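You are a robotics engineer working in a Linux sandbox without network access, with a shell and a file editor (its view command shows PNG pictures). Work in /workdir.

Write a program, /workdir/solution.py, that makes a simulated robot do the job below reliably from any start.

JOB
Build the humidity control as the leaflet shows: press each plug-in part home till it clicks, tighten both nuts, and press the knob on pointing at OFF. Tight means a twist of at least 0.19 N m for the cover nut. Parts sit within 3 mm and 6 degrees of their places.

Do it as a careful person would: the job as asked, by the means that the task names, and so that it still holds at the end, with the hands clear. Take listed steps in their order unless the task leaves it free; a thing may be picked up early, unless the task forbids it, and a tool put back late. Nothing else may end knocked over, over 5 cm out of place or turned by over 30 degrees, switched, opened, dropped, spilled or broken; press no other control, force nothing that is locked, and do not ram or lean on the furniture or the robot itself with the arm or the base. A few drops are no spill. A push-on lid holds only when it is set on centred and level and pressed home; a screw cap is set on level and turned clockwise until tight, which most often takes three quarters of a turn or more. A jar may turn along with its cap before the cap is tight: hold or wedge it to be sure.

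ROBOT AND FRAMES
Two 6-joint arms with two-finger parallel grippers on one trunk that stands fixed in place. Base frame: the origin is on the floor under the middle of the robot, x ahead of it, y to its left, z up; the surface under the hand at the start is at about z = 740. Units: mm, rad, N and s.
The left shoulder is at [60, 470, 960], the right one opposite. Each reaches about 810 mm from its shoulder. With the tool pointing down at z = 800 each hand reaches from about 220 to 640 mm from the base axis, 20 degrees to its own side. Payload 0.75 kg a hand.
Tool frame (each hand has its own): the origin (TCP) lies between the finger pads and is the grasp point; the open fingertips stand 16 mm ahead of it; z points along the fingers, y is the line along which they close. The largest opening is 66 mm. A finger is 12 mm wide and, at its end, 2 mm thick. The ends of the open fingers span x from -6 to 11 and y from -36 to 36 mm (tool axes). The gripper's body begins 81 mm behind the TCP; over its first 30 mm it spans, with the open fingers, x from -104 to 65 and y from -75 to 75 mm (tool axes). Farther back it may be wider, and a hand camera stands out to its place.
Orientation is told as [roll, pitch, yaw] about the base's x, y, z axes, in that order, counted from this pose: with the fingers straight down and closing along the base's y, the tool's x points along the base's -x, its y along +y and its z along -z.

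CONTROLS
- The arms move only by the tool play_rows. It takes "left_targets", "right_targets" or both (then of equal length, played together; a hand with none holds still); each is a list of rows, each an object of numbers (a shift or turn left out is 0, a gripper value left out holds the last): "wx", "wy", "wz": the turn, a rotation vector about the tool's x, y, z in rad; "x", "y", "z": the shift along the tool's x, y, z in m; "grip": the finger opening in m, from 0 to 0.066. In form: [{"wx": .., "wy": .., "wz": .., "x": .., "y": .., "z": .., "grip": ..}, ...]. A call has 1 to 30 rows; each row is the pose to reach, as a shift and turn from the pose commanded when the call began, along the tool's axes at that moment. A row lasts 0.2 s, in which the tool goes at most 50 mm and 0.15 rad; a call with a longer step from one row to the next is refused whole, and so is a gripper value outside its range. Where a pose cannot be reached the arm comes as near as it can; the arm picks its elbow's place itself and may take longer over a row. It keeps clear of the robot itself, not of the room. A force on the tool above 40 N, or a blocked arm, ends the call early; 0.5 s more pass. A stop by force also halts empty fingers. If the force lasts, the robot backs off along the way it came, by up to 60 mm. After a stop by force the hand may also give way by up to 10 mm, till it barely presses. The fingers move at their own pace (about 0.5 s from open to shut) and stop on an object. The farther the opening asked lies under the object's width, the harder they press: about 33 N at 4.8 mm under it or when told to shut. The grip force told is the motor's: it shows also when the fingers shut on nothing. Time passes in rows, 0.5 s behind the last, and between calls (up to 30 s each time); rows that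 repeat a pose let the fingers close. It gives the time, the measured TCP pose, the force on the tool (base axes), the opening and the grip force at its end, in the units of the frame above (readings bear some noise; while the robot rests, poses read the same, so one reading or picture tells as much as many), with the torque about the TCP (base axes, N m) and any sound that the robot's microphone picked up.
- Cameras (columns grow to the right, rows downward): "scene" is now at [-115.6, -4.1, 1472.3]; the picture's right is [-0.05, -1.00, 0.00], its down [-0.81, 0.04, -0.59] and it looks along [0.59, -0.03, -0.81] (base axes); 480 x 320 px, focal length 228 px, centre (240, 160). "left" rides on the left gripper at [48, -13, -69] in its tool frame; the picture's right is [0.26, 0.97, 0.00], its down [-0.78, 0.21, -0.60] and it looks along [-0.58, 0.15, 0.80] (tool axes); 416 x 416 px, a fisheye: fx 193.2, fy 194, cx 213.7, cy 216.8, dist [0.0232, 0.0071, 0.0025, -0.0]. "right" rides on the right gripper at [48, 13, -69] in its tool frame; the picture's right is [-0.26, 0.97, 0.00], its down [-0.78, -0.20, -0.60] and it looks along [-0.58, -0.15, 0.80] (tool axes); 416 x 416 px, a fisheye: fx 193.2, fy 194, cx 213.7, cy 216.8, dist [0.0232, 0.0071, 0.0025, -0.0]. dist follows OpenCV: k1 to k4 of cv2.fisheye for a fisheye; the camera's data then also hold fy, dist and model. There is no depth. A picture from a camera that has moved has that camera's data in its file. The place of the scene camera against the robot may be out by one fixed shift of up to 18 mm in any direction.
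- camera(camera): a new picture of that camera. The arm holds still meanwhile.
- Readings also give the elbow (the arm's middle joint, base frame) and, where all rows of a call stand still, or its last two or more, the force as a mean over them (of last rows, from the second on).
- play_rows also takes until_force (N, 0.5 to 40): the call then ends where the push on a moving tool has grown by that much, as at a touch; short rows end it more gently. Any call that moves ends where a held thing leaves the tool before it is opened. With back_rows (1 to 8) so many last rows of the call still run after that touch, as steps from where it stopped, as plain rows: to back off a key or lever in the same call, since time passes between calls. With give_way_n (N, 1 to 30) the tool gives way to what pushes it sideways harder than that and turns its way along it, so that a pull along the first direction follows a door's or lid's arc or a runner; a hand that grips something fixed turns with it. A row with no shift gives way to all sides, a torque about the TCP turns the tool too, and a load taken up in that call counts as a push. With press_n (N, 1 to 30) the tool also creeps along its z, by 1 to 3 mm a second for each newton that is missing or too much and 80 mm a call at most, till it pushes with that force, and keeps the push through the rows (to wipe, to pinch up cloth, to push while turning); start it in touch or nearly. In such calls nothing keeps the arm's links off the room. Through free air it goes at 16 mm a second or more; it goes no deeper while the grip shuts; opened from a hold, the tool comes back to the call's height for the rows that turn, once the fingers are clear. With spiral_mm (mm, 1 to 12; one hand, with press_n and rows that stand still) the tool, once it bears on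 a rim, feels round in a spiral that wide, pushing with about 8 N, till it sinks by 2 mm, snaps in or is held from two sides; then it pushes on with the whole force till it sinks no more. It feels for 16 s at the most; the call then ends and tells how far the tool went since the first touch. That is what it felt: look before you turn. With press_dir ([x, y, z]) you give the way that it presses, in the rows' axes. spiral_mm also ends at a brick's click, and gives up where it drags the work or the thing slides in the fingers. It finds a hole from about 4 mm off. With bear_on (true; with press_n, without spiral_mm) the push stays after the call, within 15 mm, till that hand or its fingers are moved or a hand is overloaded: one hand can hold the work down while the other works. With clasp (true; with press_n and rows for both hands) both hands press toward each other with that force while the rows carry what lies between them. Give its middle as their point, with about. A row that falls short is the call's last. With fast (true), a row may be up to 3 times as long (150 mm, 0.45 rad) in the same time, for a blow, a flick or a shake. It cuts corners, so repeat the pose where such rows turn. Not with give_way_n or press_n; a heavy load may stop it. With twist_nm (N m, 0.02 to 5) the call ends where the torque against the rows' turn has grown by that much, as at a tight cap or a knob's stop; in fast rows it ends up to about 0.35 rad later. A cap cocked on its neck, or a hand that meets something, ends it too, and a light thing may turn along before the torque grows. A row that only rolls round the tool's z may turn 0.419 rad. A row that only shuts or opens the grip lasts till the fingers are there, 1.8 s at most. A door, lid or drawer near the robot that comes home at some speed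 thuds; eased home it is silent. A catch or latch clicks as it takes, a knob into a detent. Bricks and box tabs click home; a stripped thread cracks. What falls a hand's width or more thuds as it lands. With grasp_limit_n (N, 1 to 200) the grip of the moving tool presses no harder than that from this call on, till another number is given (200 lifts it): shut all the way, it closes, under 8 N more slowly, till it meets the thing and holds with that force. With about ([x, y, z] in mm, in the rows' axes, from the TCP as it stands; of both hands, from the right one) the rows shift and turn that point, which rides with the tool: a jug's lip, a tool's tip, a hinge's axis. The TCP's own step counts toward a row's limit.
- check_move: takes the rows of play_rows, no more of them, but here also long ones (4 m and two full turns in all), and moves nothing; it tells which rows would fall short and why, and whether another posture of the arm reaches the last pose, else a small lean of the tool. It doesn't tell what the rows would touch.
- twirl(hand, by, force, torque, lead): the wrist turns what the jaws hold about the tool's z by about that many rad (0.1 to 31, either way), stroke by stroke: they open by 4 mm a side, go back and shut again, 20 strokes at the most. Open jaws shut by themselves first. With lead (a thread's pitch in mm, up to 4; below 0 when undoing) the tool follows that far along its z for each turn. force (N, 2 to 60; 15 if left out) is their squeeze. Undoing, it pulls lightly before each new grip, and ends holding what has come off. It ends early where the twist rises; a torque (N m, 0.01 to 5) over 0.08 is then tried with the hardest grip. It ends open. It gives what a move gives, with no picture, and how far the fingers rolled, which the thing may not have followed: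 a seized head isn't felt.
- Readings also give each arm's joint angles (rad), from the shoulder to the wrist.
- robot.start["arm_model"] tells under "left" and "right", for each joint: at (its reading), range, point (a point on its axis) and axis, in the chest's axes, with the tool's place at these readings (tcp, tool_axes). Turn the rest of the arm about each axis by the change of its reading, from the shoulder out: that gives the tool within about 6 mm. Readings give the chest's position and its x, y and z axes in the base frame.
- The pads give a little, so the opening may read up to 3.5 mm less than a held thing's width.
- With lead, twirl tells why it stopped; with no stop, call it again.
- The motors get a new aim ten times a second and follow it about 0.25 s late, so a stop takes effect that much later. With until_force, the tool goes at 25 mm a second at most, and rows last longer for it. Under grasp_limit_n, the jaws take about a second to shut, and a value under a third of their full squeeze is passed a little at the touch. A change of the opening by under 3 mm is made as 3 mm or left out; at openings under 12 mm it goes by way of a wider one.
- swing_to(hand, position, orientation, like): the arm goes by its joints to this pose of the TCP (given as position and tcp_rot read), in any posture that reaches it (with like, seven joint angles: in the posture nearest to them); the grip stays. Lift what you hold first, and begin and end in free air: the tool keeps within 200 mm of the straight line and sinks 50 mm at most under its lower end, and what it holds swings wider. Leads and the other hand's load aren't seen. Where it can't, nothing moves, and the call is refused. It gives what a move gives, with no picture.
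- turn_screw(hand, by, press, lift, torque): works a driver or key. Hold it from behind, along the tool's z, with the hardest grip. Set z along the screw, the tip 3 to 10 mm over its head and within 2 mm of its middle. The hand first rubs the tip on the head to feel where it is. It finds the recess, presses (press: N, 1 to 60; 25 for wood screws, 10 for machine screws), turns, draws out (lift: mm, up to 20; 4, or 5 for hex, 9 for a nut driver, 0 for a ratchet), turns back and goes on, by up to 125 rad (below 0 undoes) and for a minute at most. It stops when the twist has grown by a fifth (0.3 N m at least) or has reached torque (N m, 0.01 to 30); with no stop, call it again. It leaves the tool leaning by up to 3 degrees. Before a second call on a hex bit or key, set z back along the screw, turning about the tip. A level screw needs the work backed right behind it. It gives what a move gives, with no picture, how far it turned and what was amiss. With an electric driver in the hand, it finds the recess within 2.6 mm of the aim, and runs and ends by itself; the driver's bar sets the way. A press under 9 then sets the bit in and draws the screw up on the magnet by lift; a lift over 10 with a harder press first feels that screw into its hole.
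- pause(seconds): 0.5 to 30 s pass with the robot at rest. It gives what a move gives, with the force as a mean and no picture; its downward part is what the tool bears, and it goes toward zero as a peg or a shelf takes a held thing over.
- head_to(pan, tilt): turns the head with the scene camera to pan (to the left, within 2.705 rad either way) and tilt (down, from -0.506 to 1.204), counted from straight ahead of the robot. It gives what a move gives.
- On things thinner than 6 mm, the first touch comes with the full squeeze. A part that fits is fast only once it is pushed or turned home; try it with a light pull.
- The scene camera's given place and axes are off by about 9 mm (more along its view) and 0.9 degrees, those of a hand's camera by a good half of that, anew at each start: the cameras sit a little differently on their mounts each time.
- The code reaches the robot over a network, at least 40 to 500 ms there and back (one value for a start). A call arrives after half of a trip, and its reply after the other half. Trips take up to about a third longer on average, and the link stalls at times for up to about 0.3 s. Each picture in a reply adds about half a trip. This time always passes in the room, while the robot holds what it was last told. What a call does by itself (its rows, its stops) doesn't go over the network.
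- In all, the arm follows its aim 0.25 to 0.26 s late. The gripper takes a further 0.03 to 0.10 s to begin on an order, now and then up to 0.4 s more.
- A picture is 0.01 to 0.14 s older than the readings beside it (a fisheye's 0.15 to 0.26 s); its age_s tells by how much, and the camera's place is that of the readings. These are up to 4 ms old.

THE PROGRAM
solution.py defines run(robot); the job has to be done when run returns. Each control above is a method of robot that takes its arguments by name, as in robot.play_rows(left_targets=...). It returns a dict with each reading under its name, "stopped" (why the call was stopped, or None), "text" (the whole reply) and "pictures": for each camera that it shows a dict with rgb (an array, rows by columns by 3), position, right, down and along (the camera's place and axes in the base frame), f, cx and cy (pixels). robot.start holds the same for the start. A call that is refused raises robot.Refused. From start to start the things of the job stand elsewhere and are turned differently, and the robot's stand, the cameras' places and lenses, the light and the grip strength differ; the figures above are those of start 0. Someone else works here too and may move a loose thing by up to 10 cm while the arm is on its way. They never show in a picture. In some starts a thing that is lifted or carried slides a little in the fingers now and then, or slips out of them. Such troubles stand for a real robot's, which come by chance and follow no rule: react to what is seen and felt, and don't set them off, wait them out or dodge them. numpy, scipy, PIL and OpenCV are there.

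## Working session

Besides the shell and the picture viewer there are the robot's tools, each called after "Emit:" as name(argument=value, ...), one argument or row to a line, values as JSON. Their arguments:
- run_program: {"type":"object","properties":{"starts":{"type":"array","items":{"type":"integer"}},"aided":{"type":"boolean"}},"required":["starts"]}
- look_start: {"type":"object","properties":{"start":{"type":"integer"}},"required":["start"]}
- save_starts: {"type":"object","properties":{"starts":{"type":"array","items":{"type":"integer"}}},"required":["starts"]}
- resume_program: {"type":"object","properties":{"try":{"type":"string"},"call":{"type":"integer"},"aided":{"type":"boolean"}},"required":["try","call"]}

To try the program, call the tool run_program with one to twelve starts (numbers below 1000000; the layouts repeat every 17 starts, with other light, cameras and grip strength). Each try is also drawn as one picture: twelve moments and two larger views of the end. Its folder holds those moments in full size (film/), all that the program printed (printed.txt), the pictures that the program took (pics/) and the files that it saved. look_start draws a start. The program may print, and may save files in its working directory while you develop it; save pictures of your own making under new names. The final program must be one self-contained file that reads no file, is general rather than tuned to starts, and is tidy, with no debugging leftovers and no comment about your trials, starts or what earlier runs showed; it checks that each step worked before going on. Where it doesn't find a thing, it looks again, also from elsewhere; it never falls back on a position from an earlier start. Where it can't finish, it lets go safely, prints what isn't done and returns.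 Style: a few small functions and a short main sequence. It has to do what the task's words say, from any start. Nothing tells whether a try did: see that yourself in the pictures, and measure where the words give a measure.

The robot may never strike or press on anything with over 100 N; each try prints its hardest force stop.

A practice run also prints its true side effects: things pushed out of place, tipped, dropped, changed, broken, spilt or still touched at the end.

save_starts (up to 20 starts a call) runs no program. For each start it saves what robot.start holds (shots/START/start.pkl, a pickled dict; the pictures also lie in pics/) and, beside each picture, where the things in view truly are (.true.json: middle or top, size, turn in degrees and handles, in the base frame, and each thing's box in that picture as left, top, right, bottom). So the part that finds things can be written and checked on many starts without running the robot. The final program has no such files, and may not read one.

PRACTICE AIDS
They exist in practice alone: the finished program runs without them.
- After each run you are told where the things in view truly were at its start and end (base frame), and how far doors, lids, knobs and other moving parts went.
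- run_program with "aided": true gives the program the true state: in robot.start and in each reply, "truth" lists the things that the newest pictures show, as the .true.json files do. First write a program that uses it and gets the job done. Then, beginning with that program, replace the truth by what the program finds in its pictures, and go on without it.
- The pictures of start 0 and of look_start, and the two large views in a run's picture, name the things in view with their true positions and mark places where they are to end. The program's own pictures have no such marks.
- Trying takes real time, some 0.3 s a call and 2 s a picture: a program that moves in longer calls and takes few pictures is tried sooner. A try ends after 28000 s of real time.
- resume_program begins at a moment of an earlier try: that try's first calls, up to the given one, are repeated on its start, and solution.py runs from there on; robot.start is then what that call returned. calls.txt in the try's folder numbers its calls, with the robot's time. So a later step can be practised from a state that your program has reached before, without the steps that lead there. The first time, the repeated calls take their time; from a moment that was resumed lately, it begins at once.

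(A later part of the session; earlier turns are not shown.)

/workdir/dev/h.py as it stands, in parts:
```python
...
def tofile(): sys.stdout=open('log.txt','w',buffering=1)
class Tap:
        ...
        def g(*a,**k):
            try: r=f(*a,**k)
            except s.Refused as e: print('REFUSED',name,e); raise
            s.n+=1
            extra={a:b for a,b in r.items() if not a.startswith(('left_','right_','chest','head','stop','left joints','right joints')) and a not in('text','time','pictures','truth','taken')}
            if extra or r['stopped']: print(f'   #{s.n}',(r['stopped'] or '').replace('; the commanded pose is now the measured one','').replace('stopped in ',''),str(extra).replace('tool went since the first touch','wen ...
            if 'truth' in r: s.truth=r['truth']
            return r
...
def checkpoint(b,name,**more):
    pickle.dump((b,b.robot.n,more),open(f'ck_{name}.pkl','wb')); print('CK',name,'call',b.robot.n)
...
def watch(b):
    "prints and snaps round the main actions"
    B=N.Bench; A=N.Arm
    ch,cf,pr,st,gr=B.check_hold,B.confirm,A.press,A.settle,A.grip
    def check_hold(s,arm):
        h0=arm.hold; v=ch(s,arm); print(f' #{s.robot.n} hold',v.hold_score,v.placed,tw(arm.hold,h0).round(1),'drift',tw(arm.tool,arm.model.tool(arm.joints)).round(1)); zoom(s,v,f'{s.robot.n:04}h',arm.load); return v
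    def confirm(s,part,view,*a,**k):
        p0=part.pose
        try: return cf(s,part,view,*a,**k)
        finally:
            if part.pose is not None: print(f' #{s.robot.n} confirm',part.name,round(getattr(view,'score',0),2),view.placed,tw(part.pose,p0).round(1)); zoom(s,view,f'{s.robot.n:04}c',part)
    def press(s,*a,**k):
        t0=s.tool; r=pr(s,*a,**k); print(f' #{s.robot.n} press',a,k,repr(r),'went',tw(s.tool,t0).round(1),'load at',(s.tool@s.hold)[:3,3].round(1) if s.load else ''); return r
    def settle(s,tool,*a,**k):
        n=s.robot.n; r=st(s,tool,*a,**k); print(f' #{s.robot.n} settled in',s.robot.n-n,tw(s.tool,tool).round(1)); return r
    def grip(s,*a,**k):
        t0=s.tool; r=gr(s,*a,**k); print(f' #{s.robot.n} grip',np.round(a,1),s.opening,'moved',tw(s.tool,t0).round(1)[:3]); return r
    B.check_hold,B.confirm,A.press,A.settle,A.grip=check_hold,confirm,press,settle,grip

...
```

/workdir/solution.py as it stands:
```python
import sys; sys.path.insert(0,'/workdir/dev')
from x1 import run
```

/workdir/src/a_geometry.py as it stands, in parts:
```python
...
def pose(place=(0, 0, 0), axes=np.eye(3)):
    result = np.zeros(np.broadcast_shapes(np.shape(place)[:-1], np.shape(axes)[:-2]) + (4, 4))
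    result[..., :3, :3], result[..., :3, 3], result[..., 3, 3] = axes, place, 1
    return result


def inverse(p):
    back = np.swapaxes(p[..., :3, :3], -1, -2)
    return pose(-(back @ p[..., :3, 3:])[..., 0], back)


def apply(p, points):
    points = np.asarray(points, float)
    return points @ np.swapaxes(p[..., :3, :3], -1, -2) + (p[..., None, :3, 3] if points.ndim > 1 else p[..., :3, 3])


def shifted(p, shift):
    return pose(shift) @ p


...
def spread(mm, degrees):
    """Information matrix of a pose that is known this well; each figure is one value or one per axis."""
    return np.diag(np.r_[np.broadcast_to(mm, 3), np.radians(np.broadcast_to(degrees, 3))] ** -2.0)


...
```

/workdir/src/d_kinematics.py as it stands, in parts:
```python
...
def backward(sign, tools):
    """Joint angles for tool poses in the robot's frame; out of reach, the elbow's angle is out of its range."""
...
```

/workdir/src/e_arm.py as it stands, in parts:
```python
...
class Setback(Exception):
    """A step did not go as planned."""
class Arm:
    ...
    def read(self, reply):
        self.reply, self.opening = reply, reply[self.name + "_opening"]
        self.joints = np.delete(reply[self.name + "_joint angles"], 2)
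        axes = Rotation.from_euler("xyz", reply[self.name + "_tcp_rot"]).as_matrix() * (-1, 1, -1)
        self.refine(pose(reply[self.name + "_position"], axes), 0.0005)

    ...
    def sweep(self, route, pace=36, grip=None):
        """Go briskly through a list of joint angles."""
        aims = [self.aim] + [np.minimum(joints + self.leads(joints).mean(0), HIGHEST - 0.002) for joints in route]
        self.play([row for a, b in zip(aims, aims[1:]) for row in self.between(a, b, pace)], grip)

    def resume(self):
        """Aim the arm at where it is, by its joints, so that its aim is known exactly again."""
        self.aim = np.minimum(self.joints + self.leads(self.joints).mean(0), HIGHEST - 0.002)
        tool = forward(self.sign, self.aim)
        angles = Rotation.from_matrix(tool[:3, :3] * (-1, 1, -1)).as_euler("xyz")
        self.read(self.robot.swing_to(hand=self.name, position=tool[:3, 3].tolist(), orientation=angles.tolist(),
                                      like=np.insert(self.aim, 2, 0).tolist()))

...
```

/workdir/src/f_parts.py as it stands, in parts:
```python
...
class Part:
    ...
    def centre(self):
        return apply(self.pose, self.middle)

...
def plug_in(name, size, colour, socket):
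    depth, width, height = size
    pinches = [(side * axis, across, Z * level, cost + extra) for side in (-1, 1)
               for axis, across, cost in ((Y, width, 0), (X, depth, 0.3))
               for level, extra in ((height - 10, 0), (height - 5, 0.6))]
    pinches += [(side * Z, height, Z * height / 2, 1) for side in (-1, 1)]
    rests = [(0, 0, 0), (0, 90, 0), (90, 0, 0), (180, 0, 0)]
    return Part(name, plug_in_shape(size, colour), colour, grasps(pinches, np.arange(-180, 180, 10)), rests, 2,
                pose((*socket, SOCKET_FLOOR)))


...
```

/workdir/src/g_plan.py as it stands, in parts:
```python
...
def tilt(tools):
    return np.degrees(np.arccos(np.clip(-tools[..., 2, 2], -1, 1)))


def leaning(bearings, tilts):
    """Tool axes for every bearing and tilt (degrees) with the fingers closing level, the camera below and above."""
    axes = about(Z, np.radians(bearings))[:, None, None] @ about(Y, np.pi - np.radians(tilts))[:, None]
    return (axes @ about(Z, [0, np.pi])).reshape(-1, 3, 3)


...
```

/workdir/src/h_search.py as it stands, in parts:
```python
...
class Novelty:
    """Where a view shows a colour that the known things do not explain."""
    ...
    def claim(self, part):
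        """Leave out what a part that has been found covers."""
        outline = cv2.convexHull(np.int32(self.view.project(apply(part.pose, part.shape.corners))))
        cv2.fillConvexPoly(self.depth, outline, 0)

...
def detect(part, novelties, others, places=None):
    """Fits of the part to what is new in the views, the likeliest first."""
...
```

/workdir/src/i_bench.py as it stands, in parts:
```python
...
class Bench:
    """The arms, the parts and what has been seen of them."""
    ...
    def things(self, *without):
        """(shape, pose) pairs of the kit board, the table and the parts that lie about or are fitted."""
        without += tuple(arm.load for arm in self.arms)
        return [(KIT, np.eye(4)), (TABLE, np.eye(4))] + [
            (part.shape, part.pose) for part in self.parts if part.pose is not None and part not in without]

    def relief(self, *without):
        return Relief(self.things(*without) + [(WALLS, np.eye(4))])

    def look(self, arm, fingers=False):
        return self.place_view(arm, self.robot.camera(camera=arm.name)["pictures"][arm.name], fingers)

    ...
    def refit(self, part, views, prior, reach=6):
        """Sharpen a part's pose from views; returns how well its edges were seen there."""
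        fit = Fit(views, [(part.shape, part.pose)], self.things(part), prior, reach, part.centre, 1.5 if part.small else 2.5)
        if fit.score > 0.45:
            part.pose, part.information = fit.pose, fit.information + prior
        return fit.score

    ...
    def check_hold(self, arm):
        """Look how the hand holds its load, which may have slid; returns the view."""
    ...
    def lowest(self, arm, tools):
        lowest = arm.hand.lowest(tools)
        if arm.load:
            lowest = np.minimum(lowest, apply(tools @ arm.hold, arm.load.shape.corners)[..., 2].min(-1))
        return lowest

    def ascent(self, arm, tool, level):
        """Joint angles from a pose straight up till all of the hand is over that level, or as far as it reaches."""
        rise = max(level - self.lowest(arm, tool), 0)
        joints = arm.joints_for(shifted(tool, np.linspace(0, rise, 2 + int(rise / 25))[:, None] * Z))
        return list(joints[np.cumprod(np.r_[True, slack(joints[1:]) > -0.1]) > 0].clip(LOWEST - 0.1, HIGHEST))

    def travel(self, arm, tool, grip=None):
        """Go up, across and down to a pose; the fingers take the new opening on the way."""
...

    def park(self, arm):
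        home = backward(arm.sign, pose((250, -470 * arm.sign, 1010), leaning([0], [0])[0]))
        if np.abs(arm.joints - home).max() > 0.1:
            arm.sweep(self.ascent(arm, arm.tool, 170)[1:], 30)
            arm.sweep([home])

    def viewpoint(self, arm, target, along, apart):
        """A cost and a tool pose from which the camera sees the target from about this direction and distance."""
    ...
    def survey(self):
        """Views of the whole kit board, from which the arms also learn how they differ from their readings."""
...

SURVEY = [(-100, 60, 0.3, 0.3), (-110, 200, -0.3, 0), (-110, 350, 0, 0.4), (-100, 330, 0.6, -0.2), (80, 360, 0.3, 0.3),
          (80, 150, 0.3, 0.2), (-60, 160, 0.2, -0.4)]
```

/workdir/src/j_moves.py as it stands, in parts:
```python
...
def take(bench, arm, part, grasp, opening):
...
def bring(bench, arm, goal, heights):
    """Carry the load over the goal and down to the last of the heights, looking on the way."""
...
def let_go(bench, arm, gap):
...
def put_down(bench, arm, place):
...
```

```bash
cd /workdir; python - <<'E'
s=open('/workdir/src/i_bench.py').read()
s=s.replace('''

SURVEY = [''','''
    # -------- finding parts

    def recognise(self, parts, views):
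        """Give each of the parts the pose in which the views show it, if they do."""
        novelties = [Novelty(view, self.things(*parts)) for view in views]
        for part in parts:
            fits, part.pose = detect(part, novelties, self.things(part)), None
            if fits and fits[0].score > 0.5 and fits[0].merit > 0.65:
                part.pose, part.information = fits[0].pose, fits[0].information
            for novelty in novelties:
                novelty.maps.clear()
                if part.pose is not None:
                    novelty.claim(part)

    def find_all(self):
        """Survey the kit board and find every part that is not fitted."""
        views = self.survey()
        if not self.pcb.fitted:
            self.pcb.information = spread(0.5, 0.3)
            self.refit(self.pcb, views, spread((2, 2, 0.1), (0.05, 0.05, 1)))
        loose = [part for part in (self.knob, *self.plug_ins, *self.nuts) if not part.fitted]
        for part in loose:
            part.pose = None
        if not self.cover.fitted:
            self.recognise([self.cover], views)
        self.recognise(loose, views)

    def views_of(self, place, count):
        """Pictures of a place from different sides."""
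        views = []
        for side in (0.45 * X, -0.25 * X + 0.45 * Y, -0.25 * X - 0.45 * Y)[:count]:
            options = [(*self.viewpoint(arm, place, side - Z, 215), arm) for arm in self.arms]
            _, tool, arm = min(options, key=lambda option: option[0] + 3 * self.is_parked(option[2]))
            self.travel(arm, tool, 66)
            views.append(self.look(arm))
        return [view for view in views if view.placed]

    def find(self, part, near):
        """Look for a part round where it was last, and then everywhere."""
        if near is not None:
            self.recognise([part], self.views_of(near * (1, 1, 0), 3))
        if part.pose is None:
            self.find_all()
        if part.pose is None:
            raise Setback(f"the {part.name} is nowhere to be seen")


SURVEY = [''')
s=s.replace('''    def park(self, arm):
        home = backward(arm.sign, pose((250, -470 * arm.sign, 1010), leaning([0], [0])[0]))
        if np.abs(arm.joints - home).max() > 0.1:
            arm.sweep(self.ascent(arm, arm.tool, 170)[1:], 30)
            arm.sweep([home])
''','''    def is_parked(self, arm):
        return np.abs(arm.joints - PARKED).max() < 0.1

    def park(self, arm):
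        if not self.is_parked(arm):
            arm.sweep(self.ascent(arm, arm.tool, 170)[1:], 30)
            arm.sweep([PARKED])
''')
s=s.replace("\n\nSURVEY = [","\n\nPARKED = np.array([0, -0.57, 2.26, 0, 1.45, 0])\nSURVEY = [")
open('/workdir/src/i_bench.py','w').write(s)
s=open('/workdir/src/f_parts.py').read()
s=s.replace("""    pinches = [(side * axis, across, Z * level, cost + extra) for side in (-1, 1)
               for axis, across, cost in ((Y, width, 0), (X, depth, 0.3))
""","""    pinches = [(side * axis, across, Z * level + X * off, cost + extra) for side in (-1, 1)
               for axis, across, off, cost in ((Y, width, 0, 0), (Y, width, 2.5, 0.5), (Y, width, -2.5, 0.5), (X, depth, 0, 0.3))
""")
open('/workdir/src/f_parts.py','w').write(s)
s=open('/workdir/src/j_moves.py').read()
s+='''

def lower_board(bench, arm, goal):
    """Thread the circuit board over the studs and down onto its posts."""
    part = arm.load
    bring(bench, arm, goal, (76, 70, 63))
    for height in (56, 49, 44, 38, 28, 18, 9, 2):
        if height > 45:
            bench.check_hold(arm)
        arm.settle(shifted(goal, height * Z) @ inverse(arm.hold), 1.2, 3)
        if (arm.tool @ arm.hold)[2, 3] > goal[2, 3] + height + 4:
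            arm.press(6, spiral_mm=3)
    arm.press(3)
    if (arm.tool @ arm.hold)[2, 3] > goal[2, 3] + 3:
        raise Setback("the circuit board did not go down")
    let_go(bench, arm, RELEASE_GAP + 3)
    part.pose, part.fitted = goal, True
    view = bench.look(arm)
    bench.refit(bench.case, [view], spread((1, 1, 0.05), (0.02, 0.02, 0.4)))
    bench.refit(part, [view], spread((1, 1, 0.05), (0.02, 0.02, 0.4)))


def recover(bench, part):
    """Get the hands clear after a setback. A part that is no longer held has to be found anew."""
    for arm in bench.arms:
        if not bench.is_parked(arm):
            arm.resume()
            if arm.load is None or arm.opening < arm.width - 2.5:
                arm.grip(arm.opening + 6)
                arm.load = None
            arm.sweep(bench.ascent(arm, arm.tool, bench.lowest(arm, arm.tool) + 30)[1:], 8)
    return any(arm.load for arm in bench.arms)


def install(bench, part, parent, fit):
    """Bring a part to its place by as many moves as it takes; returns whether it got there."""
    setbacks, near = 0, None
    while not part.fitted and setbacks < 7:
        try:
            if part.pose is None:
                bench.find(part, near)
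            arm, grasp, opening, place, final = plan(bench.arms, part, bench.relief(part), parent.pose @ part.seat @ part.twins)
            if arm.load is None:
                take(bench, arm, part, grasp, opening)
            elif final:
                fit(bench, arm, place)
            else:
                put_down(bench, arm, place)
        except Setback as setback:
            print(f"{part.name}: {setback}")
            setbacks, near = setbacks + 1, None if part.pose is None else part.centre
            if not recover(bench, part):
                part.pose = None
    return part.fitted
'''
open('/workdir/src/j_moves.py','w').write(s)
s=open('/workdir/dev/h.py').read()
s=s.replace("""    B.check_hold,B.confirm,A.press""","""    pl,rc=N.plan,B.recognise
    def plan(arms,p,*a,**k):
        r=arm,g,o,to,ok=pl(arms,p,*a,**k); print(f'#{b.robot.n} PLAN',p.name,arm.name,'held' if arm.load else p.centre.round(),'tilts',tilt(p.pose@g).round(),tilt(to@g).round(),'pinch',apply(g,(3.7,0,13.5)).round(),g[:3,1].round(1),'cam up',(to@g)[2,0].round(1),'o',round(o),ok or to[:3,3].round()); return r
    def recognise(s,parts,views):
        rc(s,parts,views); print(f'#{s.robot.n} FOUND',len(views),'views',[(p.name,None if p.pose is None else p.centre.round().tolist()) for p in parts] if len(parts)<3 else [p.name for p in parts if p.pose is None])
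    N.plan,B.recognise=plan,recognise
    B.check_hold,B.confirm,A.press""")
open('/workdir/dev/h.py','w').write(s)
E
cat > dev/x7.py <<'E'
from h import *
def run(robot):
    tofile(); b=Bench(Tap(robot)); watch(b); b.find_all(); checkpoint(b,'found')
    for p in [b.pcb]+b.plug_ins:
        ok=install(b,p,b.case if p is b.pcb else b.pcb,lower_board if p is b.pcb else press_home); checkpoint(b,p.name.split()[0])
        if not ok: print('GAVE UP',p.name); return
E
sed -i 's/from x[0-9]* import/from x7 import/' solution.py
```

```text
(no output)
```

Emit:
run_program(
  starts=[10,13],
)

```text
start 10: the program ran to its end; ended at 548 s after 279 calls; force stops 0; side effects: none; picture: runs/019_start10/film.png
truly, at the start (base frame, mm): circuit board middle [540.0, 245.0, 796.0], turned -90.0 degrees; control cover middle [529.0, -389.0, 783.0], turned 91.0 degrees; plug-in relay middle [430.0, 358.0, 763.0], turned 36.0 degrees; plug-in relay middle [413.0, 227.0, 763.0], turned 86.0 degrees; purple fuse middle [416.0, 58.0, 756.0], turned -54.0 degrees; red fuse middle [295.0, 255.0, 744.0], turned -45.0 degrees; humidity sensor middle [422.0, 105.0, 759.0], turned 57.0 degrees; green terminal plug middle [325.0, -207.0, 758.0], turned 57.0 degrees; orange terminal plug middle [335.0, -64.0, 758.0], turned -67.0 degrees; blue terminal plug middle [375.0, -270.0, 765.0], turned -90.0 degrees; grey terminal plug middle [375.0, -150.0, 765.0], turned -90.0 degrees; cover nut middle [415.0, -335.0, 758.0], turned -90.0 degrees; cover nut middle [300.0, -399.0, 747.0], turned -43.0 degrees; control knob middle [387.0, -3.0, 762.0], turned 75.0 degrees; control kit board middle [470.0, -10.0, 750.0], turned -90.0 degrees; control case middle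 [515.0, -10.0, 787.0], turned -90.0 degrees
truly, at the end (base frame, mm): circuit board middle [515.0, -11.0, 800.0], turned -90.0 degrees; control cover middle [529.0, -389.0, 783.0], turned 91.0 degrees; plug-in relay middle [430.0, 358.0, 763.0], turned 35.0 degrees; plug-in relay middle [413.0, 227.0, 763.0], turned 86.0 degrees; purple fuse middle [416.0, 58.0, 756.0], turned -54.0 degrees; red fuse middle [295.0, 255.0, 744.0], turned -45.0 degrees; humidity sensor middle [422.0, 105.0, 759.0], turned 57.0 degrees; green terminal plug middle [325.0, -207.0, 758.0], turned 57.0 degrees; orange terminal plug middle [335.0, -64.0, 758.0], turned -67.0 degrees; blue terminal plug middle [375.0, -270.0, 765.0], turned -90.0 degrees; grey terminal plug middle [375.0, -150.0, 765.0], turned -90.0 degrees; cover nut middle [300.0, -399.0, 747.0], turned -43.0 degrees; control knob middle [387.0, -3.0, 762.0], turned 75.0 degrees; control kit board middle [470.0, -10.0, 750.0], turned -90.0 degrees; control case middle [515.0, -10.0, 787.0], turned -90.0 degrees

start 13: the program ran to its end; ended at 545 s after 299 calls; force stops 5, the hardest at 50 N; side effects: hs sensor is still touched; picture: runs/019_start13/film.png
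truly, at the start (base frame, mm): circuit board middle [540.0, 295.0, 796.0], turned -90.0 degrees; control cover middle [547.0, -241.0, 783.0], turned 93.0 degrees; plug-in relay middle [296.0, 361.0, 756.0], turned -180.0 degrees; plug-in relay middle [325.0, 274.0, 763.0], turned 114.0 degrees; purple fuse middle [405.0, 180.0, 756.0], turned -110.0 degrees; red fuse middle [340.0, 121.0, 756.0], turned 169.0 degrees; humidity sensor middle [382.0, 61.0, 759.0], turned -163.0 degrees; green terminal plug middle [300.0, -150.0, 754.0], turned -65.0 degrees; orange terminal plug middle [324.0, -16.0, 758.0], turned -48.0 degrees; blue terminal plug middle [348.0, -242.0, 758.0], turned 19.0 degrees; grey terminal plug middle [312.0, -82.0, 758.0], turned 128.0 degrees; cover nut middle [413.0, -313.0, 758.0], turned 94.0 degrees; cover nut middle [327.0, -310.0, 758.0], turned 58.0 degrees; control knob middle [388.0, 12.0, 762.0], turned -21.0 degrees; control kit board middle [470.0, 40.0, 750.0], turned -90.0 degrees; control case middle [515.0, 40.0, 787.0], turned -90.0 degrees
truly, at the end (base frame, mm): circuit board middle [516.0, 40.0, 800.0], turned -90.0 degrees; control cover middle [547.0, -241.0, 783.0], turned 93.0 degrees; plug-in relay middle [295.0, 361.0, 756.0], turned 180.0 degrees; purple fuse middle [514.0, 100.0, 781.0], turned 89.0 degrees; red fuse middle [514.0, 69.0, 780.0], turned 90.0 degrees; humidity sensor middle [513.0, -9.0, 803.0], turned 90.0 degrees; green terminal plug middle [298.0, -150.0, 753.0], turned -67.0 degrees; orange terminal plug middle [324.0, -16.0, 758.0], turned -48.0 degrees; blue terminal plug middle [348.0, -242.0, 758.0], turned 19.0 degrees; grey terminal plug middle [312.0, -82.0, 758.0], turned 128.0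 degrees; cover nut middle [327.0, -310.0, 758.0], turned 58.0 degrees; control knob middle [388.0, 12.0, 762.0], turned -21.0 degrees; control case middle [516.0, 39.0, 787.0], turned -90.0 degrees; control kit board middle [470.0, 40.0, 750.0], turned -90.0 degrees; humidity control leaflet middle [799.0, 59.0, 873.0], turned -79.0 degrees
```

```bash
cd /workdir; cat runs/019_start10/log.txt | tr -s ' ' | cut -c1-200 | head -60; echo; cat runs/019_start13/log.txt | tr -s ' ' | cut -c1-230 | sed -n '30,135p'
```

```text
#48 FOUND 14 views [('cover', [59.0, -379.0, 31.0])]
#48 FOUND 14 views []
CK found call 48
#48 PLAN circuit board left [ 70. 255. 43.] tilts 25.0 25.0 pinch [-0. -0. 11.] [-0.9 -0.5 -0. ] cam up 0.4 o 31 True
 #53 confirm circuit board 0.74 True [ 0. 0. 0.3 -0.1 0.1 -0.1]
 #57 settled in 1 [-0.1 -0.1 -0.1 0. -0.1 -0. ]
 #58 grip [0] 21.0 moved [ 0.5 0.2 -0.1]
 #61 hold [np.float64(0.68), np.float64(0.68)] True [ 1.2 -0.1 -1.2 -0.2 0.7 0.4] drift [-0. 0.2 -0.5 -0. -0.1 -0. ]
#61 PLAN circuit board left held tilts 24.0 24.0 pinch [-0. 0. 9.] [-0.9 -0.5 -0. ] cam up 0.4 o 30 True
 #65 hold [np.float64(0.69), np.float64(0.69)] True [-0. -0. 0. -0. 0. 0.] drift [-0.4 0.1 -0.2 0. 0. 0.1]
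 #68 settled in 3 [-0.6 0.7 -4. 0.2 0.2 -0.1]
 #69 hold [np.float64(0.7), np.float64(0.7)] True [ 0. 0. -0. 0.1 0. 0. ] drift [-0.1 0. -0.9 -0.1 -0.2 0.1]
 #70 settled in 1 [ 0.2 -0.1 0.5 -0. -0. 0.2]
 #70 settled in 0 [ 0.2 -0.1 0.5 -0. -0. 0.2]
 #71 hold [np.float64(0.69), np.float64(0.7)] True [-0. 0. 0. -0. 0. -0.] drift [-0.7 0.3 -0.2 0.1 0. 0.1]
 #74 settled in 3 [-0.1 2.4 -5.7 0.6 0.3 -0.1]
 #75 hold [np.float64(0.7), np.float64(0.7)] True [ 0. -0. -0. 0. 0. 0.] drift [-0.5 -0.1 -0.9 -0. -0.2 0. ]
 #78 settled in 3 [-0.5 0.7 -2. 0.2 0.3 -0.1]
 #81 settled in 3 [-0.6 1.1 -1.4 0.3 0.6 0.2]
 #84 settled in 3 [ 0.4 -0.4 -2.1 -0. -0.1 0. ]
 #85 settled in 1 [ 0.1 -0.3 -0.3 -0. 0.1 0. ]
 #88 settled in 3 [-0.4 0.5 -1.3 0.2 0.1 0.2]
 #91 settled in 3 [-0.5 0.7 -1.8 0. 0.3 0.2]
 #92 settled in 1 [ 0.1 -0.4 -0.5 -0.1 -0.1 0.1]
 #94 press (3,) {} '' went [ 1. -0.6 -0.6 -0.3 -0.2 0.1] load at [46.2 -1. 13. ]
 #95 grip [30.] 30.1 moved [ 0.3 0.6 -0.3]
CK circuit call 99
#99 PLAN red fuse left [-175. 265. -8.] tilts 40.0 50.0 pinch [-2. -0. 19.] [-0. 1. 0.] cam up -0.8 o 31 True
 #102 {'left hand out of reach, approached as far as the arm can': "row 14 (row 14: the arm would meet the robot's body; short by 13.0 mm and 0.0 rad)"} None
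 #103 {'left hand out of reach, approached as far as the arm can': "row 1 (row 1: the arm would meet the robot's body; short by 14.0 mm and 0.0 rad)"} None
 #104 confirm red fuse 0.78 True [ 0.2 0.1 -0.1 -0.1 0.1 0.8]
 #105 {'left hand out of reach, approached as far as the arm can': "row 2 (row 2: the arm would meet the robot's body; short by 3.0 mm and 0.0 rad)"} None
 #106 {'left hand out of reach, approached as far as the arm can': "row 1 (row 1: the arm would meet the robot's body; short by 3.0 mm and 0.0 rad)"} None
 #107 {'left hand out of reach, approached as far as the arm can': "row 1 (row 1: the arm would meet the robot's body; short by 4.0 mm and 0.0 rad)"} None
 #108 {'left hand out of reach, approached as far as the arm can': "row 1 (row 1: the arm would meet the robot's body; short by 4.0 mm and 0.0 rad)"} None
 #113 settled in 6 [-7. 23.8 81.8 15.4 9.6 -9.5]
 #114 grip [0] 0.0 moved [-0.7 -0.2 -0.6]
red fuse: the fingers missed the red fuse
 #116 grip [6.] 6.1 moved [ 0.1 -0.2 -0. ]
#127 FOUND 3 views [('red fuse', [-175.0, 265.0, -7.0])]
#127 PLAN red fuse left [-175. 265. -7.] tilts 40.0 50.0 pinch [-3. -0. 19.] [0. 1. 0.] cam up -0.8 o 31 True
 #130 {'left hand out of reach, approached as far as the arm can': "row 4 (row 4: the arm would meet the robot's body; short by 14.0 mm and 0.0 rad)"} None
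 #131 {'left hand out of reach, approached as far as the arm can': "row 1 (row 1: the arm would meet the robot's body; short by 14.0 mm and 0.0 rad)"} None
 #132 confirm red fuse 0.76 True [ 0.4 -0.1 -0.1 -0.1 0.1 -0. ]
 #133 {'left hand out of reach, approached as far as the arm can': "row 1 (row 1: the arm would meet the robot's body; short by 3.0 mm and 0.0 rad)"} None
 #134 {'left hand out of reach, approached as far as the arm can': "row 1 (row 1: the arm would meet the robot's body; short by 4.0 mm and 0.0 rad)"} None
 #135 {'left hand out of reach, approached as far as the arm can': "row 1 (row 1: the arm would meet the robot's body; short by 9.0 mm and 0.017 rad)"} None
 #136 {'left hand out of reach, approached as far as the arm can': "row 1 (row 1: the arm would meet the robot's body; short by 4.0 mm and 0.0 rad)"} None
 #141 settled in 6 [-9.9 27.8 85. 15.8 8.8 -6.4]
 #142 grip [0] 0.0 moved [ 0. -0.1 0. ]
red fuse: the fingers missed the red fuse
 #144 grip [6.] 6.1 moved [ 0. -0.2 0. ]
#155 FOUND 3 views [('red fuse', [-175.0, 265.0, -7.0])]
#155 PLAN red fuse left [-175. 265. -7.] tilts 40.0 50.0 pinch [-2. -0. 19.] [ 0. 1. -0.] cam up -0.8 o 31 True
 #158 {'left hand out of reach, approached as far as the arm can': "row 4 (row 4: the arm would meet the robot's body; short by 15.0 mm and 0.0 rad)"} None
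 #159 {'left hand out of reach, approached as far as the arm can': "row 1 (row 1: the arm would meet the robot's body; short by 13.0 mm and 0.0 rad)"} None
 #160 confirm red fuse 0.76 True [ 0.2 0. -0.1 -0.1 0.1 0. ]
 #161 {'left hand out of reach, approached as far as the arm can': "row 1 (row 1: the arm would meet the robot's body; short by 3.0 mm and 0.0 rad)"} None
 #162 {'left hand out of reach, approached as far as the arm can': "row 1 (row 1: the arm would meet the robot's body; short by 8.0 mm and 0.017 rad)"} None
 #163 {'left hand out of reach, approached as far as the arm can': "row 1 (row 1: the arm would meet the robot's body; short by 4.0 mm and 0.0 rad)"} None

#99 PLAN red fuse left [-129. 80. 5.] tilts 34.0 60.0 pinch [-2. 0. 14.] [-0. 1. -0.] cam up -0.9 o 31 True
 #103 confirm red fuse 0.73 True [ 0.5 0.1 0.6 -0.4 0.6 0. ]
 #110 settled in 4 [ 0.9 0.6 -0.1 0.1 0.1 -0.1]
 #111 grip [0] 21.1 moved [-0.9 -0. -0.2]
 #114 hold [np.float64(0.81), np.float64(0.82)] True [ 1. -0. -1. 0.5 2.3 -0.3] drift [-0. 0.2 -0. 0.1 -0. 0.2]
#114 PLAN red fuse left held tilts 34.0 63.0 pinch [-1. -0. 15.] [-0. 1. 0.] cam up -0.9 o 30 True
 #118 hold [np.float64(0.67), np.float64(0.67)] True [-0.8 0.1 1.3 -0.7 -2.9 -0.2] drift [ 0.6 -0.1 -0.5 0.1 0. -0. ]
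 #120 settled in 2 [ 0.2 0.1 -0.9 -0. 0.4 0.1]
 #121 hold [np.float64(0.75), np.float64(0.76)] True [ 0.1 0.2 -0. -0.8 0.6 -0.5] drift [ 0.6 -0.3 -0. 0.1 -0. -0.1]
 #124 settled in 3 [-0.4 0.7 -1.1 0.2 0.2 0.1]
 #128 settled in 4 [ 0.4 0.1 -1. -0. 0.3 -0.2]
 #129 {'the left went': [-1.0, 3.6, -4.1]} [-0.62, 1.03, 9.47]
 #130 press (20,) {'spiral_mm': 5} '' went [ 0.4 0.6 -8.1 -1.7 -3.2 1.3] load at [44.9 30.3 18.2]
 #131 row 8 (left hand): the force on the tool passed its limit at 40 N (the readings are from after the stop) {'heard': 'snap'} [-11.04, 11.03, 14.45]
 #132 press (30, 12) {} 'snap' went [ 2.9 -2.2 -3.6 0.3 -2.5 0. ] load at [48.9 28.2 15.2]
 #133 grip [26.9] 26.9 moved [-0.3 0.4 -0.6]
CK red call 136
#136 PLAN purple fuse left [-65. 140. 4.] tilts 40.0 50.0 pinch [-2. -0. 14.] [ 0. 1. -0.] cam up -0.8 o 31 True
 #141 confirm purple fuse 0.76 True [-0.3 0.2 -0.2 0. 0.4 0. ]
 #145 settled in 1 [-0. -0.8 0.4 0.2 0.1 -0.1]
 #146 grip [0] 20.7 moved [ 0.3 -0.3 -0.1]
 #149 hold [np.float64(0.75), np.float64(0.76)] True [-0.1 0.4 0.9 0.5 -0.8 -0.2] drift [-0.5 0.6 -0.6 0.2 0. -0.1]
#149 PLAN purple fuse left held tilts 39.0 49.0 pinch [-3. -1. 14.] [-0. 1. 0.] cam up -0.8 o 30 True
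 #154 hold [np.float64(0.72), np.float64(0.73)] True [ 0.5 -0.5 -1.2 -0.7 2.4 0.1] drift [-0.4 0.7 0.6 0.1 -0.1 -0. ]
 #155 settled in 1 [ 0.3 -0.2 0.1 0.1 0.4 -0. ]
 #156 hold [np.float64(0.67), np.float64(0.67)] True [ 0.2 -0.1 -0.2 0.1 0.5 -0.2] drift [-0.2 1. -0.5 0.1 -0. -0.1]
 #159 settled in 3 [-0.5 1.5 -2.6 0.5 0.4 -0.1]
 #163 settled in 4 [-0.5 -0.8 0.5 0.1 -0.1 -0.2]
 #164 row 3 (left hand): it sank and bears again, or is held from two sides {'the left went': [-3.5, 6.7, -5.8], 'heard': 'snap'} [-1.71, 0.23, 8.33]
 #165 press (20,) {'spiral_mm': 5} 'snap' went [ -1.5 3.2 -11.8 -2.2 -4.1 -0.7] load at [42.7 61.4 16.2]
 #166 grip [26.7] 26.7 moved [-0.2 0.1 -0.2]
CK purple call 169
#169 PLAN sensor left [-88. 20. 7.] tilts 40.0 50.0 pinch [-0. 0. 22.] [ 0. 1. -0.] cam up -0.8 o 35 True
 #173 confirm sensor 0.8 True [ 0. 0. 0. -0.1 0.2 -0.1]
 #178 settled in 2 [ 0.8 0. -0.3 0.4 0.2 0.1]
 #179 grip [0] 24.8 moved [-0.4 -0.1 0. ]
 #182 hold [np.float64(0.78), np.float64(0.78)] True [ 0.6 0.2 -0.6 0.2 0.5 0. ] drift [ 0. -0.2 -0.3 0.1 0.2 0. ]
#182 PLAN sensor left held tilts 39.0 51.0 pinch [ 1. -0. 22.] [-0. 1. 0.] cam up -0.8 o 34 True
 #186 hold [np.float64(0.77), np.float64(0.77)] True [-0.3 0.2 0.2 -0.4 -0. 0.3] drift [-0.2 -0.4 0.3 0.1 -0.1 -0.1]
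 #189 settled in 3 [-0.1 1.2 -2.8 -0. 0.4 0.2]
 #190 hold [np.float64(0.77), np.float64(0.78)] True [ 0.3 -0.3 -0.4 0.6 0.3 0. ] drift [-0.7 -1. -1. 0. 0. -0.1]
 #192 settled in 2 [-0.1 0.2 -1. -0.2 -0. -0.5]
 #193 settled in 1 [ 0.2 -0.8 -0.1 -0.3 -0.1 -0.5]
 #194 {'the left went': [-0.2, -0.3, -0.5]} [-0.75, 1.11, 9.53]
 #195 press (20,) {'spiral_mm': 5} '' went [ 0.5 -1.3 -10.8 -0.1 -2. 0.6] load at [ 42.5 -50.2 16. ]
 #196 row 7 (left hand): the force on the tool passed its limit at 40 N (the readings are from after the stop) {} [-10.84, 11.51, 11.62]
 #197 press (30, 12) {} '' went [ 1.1 -0.6 -0.1 0.8 -1.5 -0.3] load at [ 44.5 -50.5 16.2]
sensor: the sensor did not click
#199 PLAN sensor left held tilts 50.0 51.0 pinch [ 1. -0. 22.] [-0. 1. -0.] cam up -0.8 o 34 True
 #203 hold [np.float64(0.8), np.float64(0.84)] True [ 0.7 0.5 -1.9 -0.7 4.1 0.6] drift [ 0.2 0.4 0.5 -0. -0.1 0.1]
 #206 settled in 3 [-0.5 1.5 -2.1 0.6 0.1 0.2]
 #207 hold [np.float64(0.75), np.float64(0.78)] True [-0.5 0.4 2. -0.2 -3.7 0.8] drift [ 0. 0. -0.7 -0.1 -0. 0.1]
 #210 settled in 3 [ 0.1 0.5 -1.4 0.2 0.4 -0.1]
 #214 settled in 4 [-1.2 0.8 -2.7 0.4 0.4 0.2]
 #215 {'the left went': [-5.0, 3.3, 0.1]} [-0.42, -0.63, 9.42]
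 #216 press (20,) {'spiral_mm': 5} '' went [-4.2 2.6 -3.3 -1.4 -2.3 -0.8] load at [ 36.3 -45.2 21. ]
sensor: the sensor did not click
#218 PLAN sensor left held tilts 55.0 51.0 pinch [ 1. -0. 22.] [-0. 1. -0.] cam up -0.8 o 34 True
 #222 hold [np.float64(0.65), np.float64(0.82)] True [ 1.2 -0.4 -3.5 0.2 8.6 -1.5] drift [ 1. -0.7 1.7 -0.1 -0.2 0.1]
 #224 settled in 2 [-0.4 -0.8 -0.7 0.1 -0.1 -0.2]
 #225 hold [np.float64(0.79), np.float64(0.79)] True [-0.1 -0.1 0. 0.6 -0.2 0.4] drift [ 1.2 -0.8 0.9 -0.1 -0.1 -0.1]
 #228 settled in 3 [ 0.5 0.8 -0.8 -0. 0.1 -0.2]
 #231 settled in 3 [-0.4 -0.6 -0.3 -0.4 0.4 0.1]
 #232 row 3 (left hand): it sank and bears again, or is held from two sides {'the left went': [3.0, -0.9, -5.1]} [-1.46, 0.69, 10.3]
 #233 press (20,) {'spiral_mm': 5} '' went [ 3.1 -0.9 -8.5 0.8 -3.8 0.4] load at [ 45.2 -49.2 18.4]
 #234 row 7 (left hand): the force on the tool passed its limit at 40 N (the readings are from after the stop) {} [-11.26, 13.82, 12.66]
 #235 press (30, 12) {} '' went [ 2.5 -1.4 -1. 1.1 -2.1 0.3] load at [ 48.8 -49.9 17.8]
sensor: the sensor did not click
#237 PLAN sensor left held tilts 60.0 60.0 pinch [ 1. -0. 21.] [-0. 1. -0.] cam up -0.9 o 34 True
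 #241 hold [np.float64(0.8), np.float64(0.81)] True [ 0.2 0.1 -1.3 -0.6 2.3 -0.5] drift [-0.9 1. -0.4 0.1 0. 0.1]
 #244 settled in 3 [-0.7 -0.4 -2.6 0. 0.3 -0.2]
 #245 hold [np.float64(0.79), np.float64(0.82)] True [ 0.1 0. -0.1 0.2 0.2 0.4] drift [-0.6 -0.1 -1.1 0. -0. -0. ]
 #248 settled in 3 [ 0.3 1.4 -2.2 0.2 0.3 0. ]
 #250 settled in 2 [ 0. -0.9 -0.2 0.2 -0. -0.3]
 #251 {'the left went': [0.3, -1.6, -0.5]} [-1.49, 2.2, 9.01]
 #252 press (20,) {'spiral_mm': 5} '' went [ 3.4 -6. -6.7 -2.9 -2.6 0.2] load at [ 45.5 -56.3 20.2]
sensor: the sensor did not click
#254 PLAN sensor left held tilts 62.0 62.0 pinch [ 2. -0. 21.] [-0. 1. -0.] cam up -0.9 o 34 True
 #258 hold [np.float64(0.75), np.float64(0.82)] True [-0.2 0.3 0. -1.8 -0.4 -0.4] drift [-0.1 0.9 1. -0. -0. 0. ]
 #261 settled in 3 [-0. 1. -2.1 0.2 0.3 0.1]
 #262 hold [np.float64(0.8), np.float64(0.84)] True [ 0.1 -0.1 -1. 0.2 1.4 0. ] drift [-0. 1.2 -1.1 -0. 0.1 0.1]
 #264 settled in 2 [-0.3 -1. 0.6 -0.1 0. -0.2]
 #267 settled in 3 [ 0.1 0.5 -0.8 0.2 -0. 0.3]
 #268 row 3 (left hand): it sank and bears again, or is held from two sides {'the left went': [2.9, 1.3, -4.7]} [-2.03, 1.84, 9.83]
 #269 press (20,) {'spiral_mm': 5} '' went [ 3.6 0.3 -9.9 -0.1 -2.8 -0.1] load at [ 45.8 -47.1 16.4]
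 #270 row 6 (left hand): the force on the tool passed its limit at 40 N (the readings are from after the stop) {} [-11.24, 12.81, 11.68]
 #271 press (30, 12) {} '' went [ 1.1 -1.4 -0.9 0.9 -2. 0.5] load at [ 47.9 -48. 15.9]
sensor: the sensor did not click
#273 PLAN sensor left held tilts 62.0 63.0 pinch [ 2. -1. 20.] [ 0. 1. -0.] cam up -0.9 o 34 True
 #277 hold [np.float64(0.7), np.float64(0.75)] True [-0.9 0.2 0.9 -0.1 -1.9 0.3] drift [-0.2 0.4 0.5 -0.1 -0. 0.2]
 #278 settled in 1 [-0.8 -0.5 -0.3 -0.1 0.2 0.1]
 #279 hold [np.float64(0.74), np.float64(0.35)] True [ 0.2 0. -0.6 -0. 1.1 0.2] drift [ 0.2 0.2 -0.6 0. -0. 0.1]
 #281 settled in 2 [-0.2 0.4 -0.8 0.1 0. 0.1]
 #281 settled in 0 [-0.2 0.4 -0.8 0.1 0. 0.1]
 #282 {'the left went': [-0.1, 1.7, -0.5]} [-0.11, 0.22, 9.66]
 #283 press (20,) {'spiral_mm': 5} '' went [-0.4 2.1 -5.2 -1. -2. 0.1] load at [ 40.9 -45.9 21. ]
sensor: the sensor did not click
#285 PLAN sensor left held tilts 61.0 63.0 pinch [ 2. -1. 20.] [ 0. 1. -0.] cam up -0.9 o 34 True
 #289 hold [np.float64(0.67), np.float64(0.73)] True [-0.4 -0.1 0.3 0.4 -0.8 -0.5] drift [ 0.2 -0. 0.5 0.1 -0. 0. ]
 #291 settled in 2 [-0.1 -0.2 -1.2 0. 0.4 0. ]
 #292 hold [np.float64(0.58), np.float64(0.74)] True [ 2.8 -0.7 -6.7 1.2 14.6 -0.5] drift [ 0.5 -0.3 -0.7 0.1 -0. -0.1]
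 #293 settled in 1 [ 0.1 0.6 -0.6 0.3 0. -0.1]
 #293 settled in 0 [ 0.1 0.6 -0.6 0.3 0. -0.1]
 #294 {'the left went': [1.9, 1.3, 0.3]} [-0.13, 1.1, 10.43]
 #295 press (20,) {'spiral_mm': 5} '' went [ 3.8 -1.2 -9.6 -2.1 0.4 0.7] load at [ 44.4 -49.3 16.4]
 #296 row 6 (left hand): the force on the tool passed its limit at 50 N (the readings are from after the stop) {} [-10.0, 10.7, 11.23]
```

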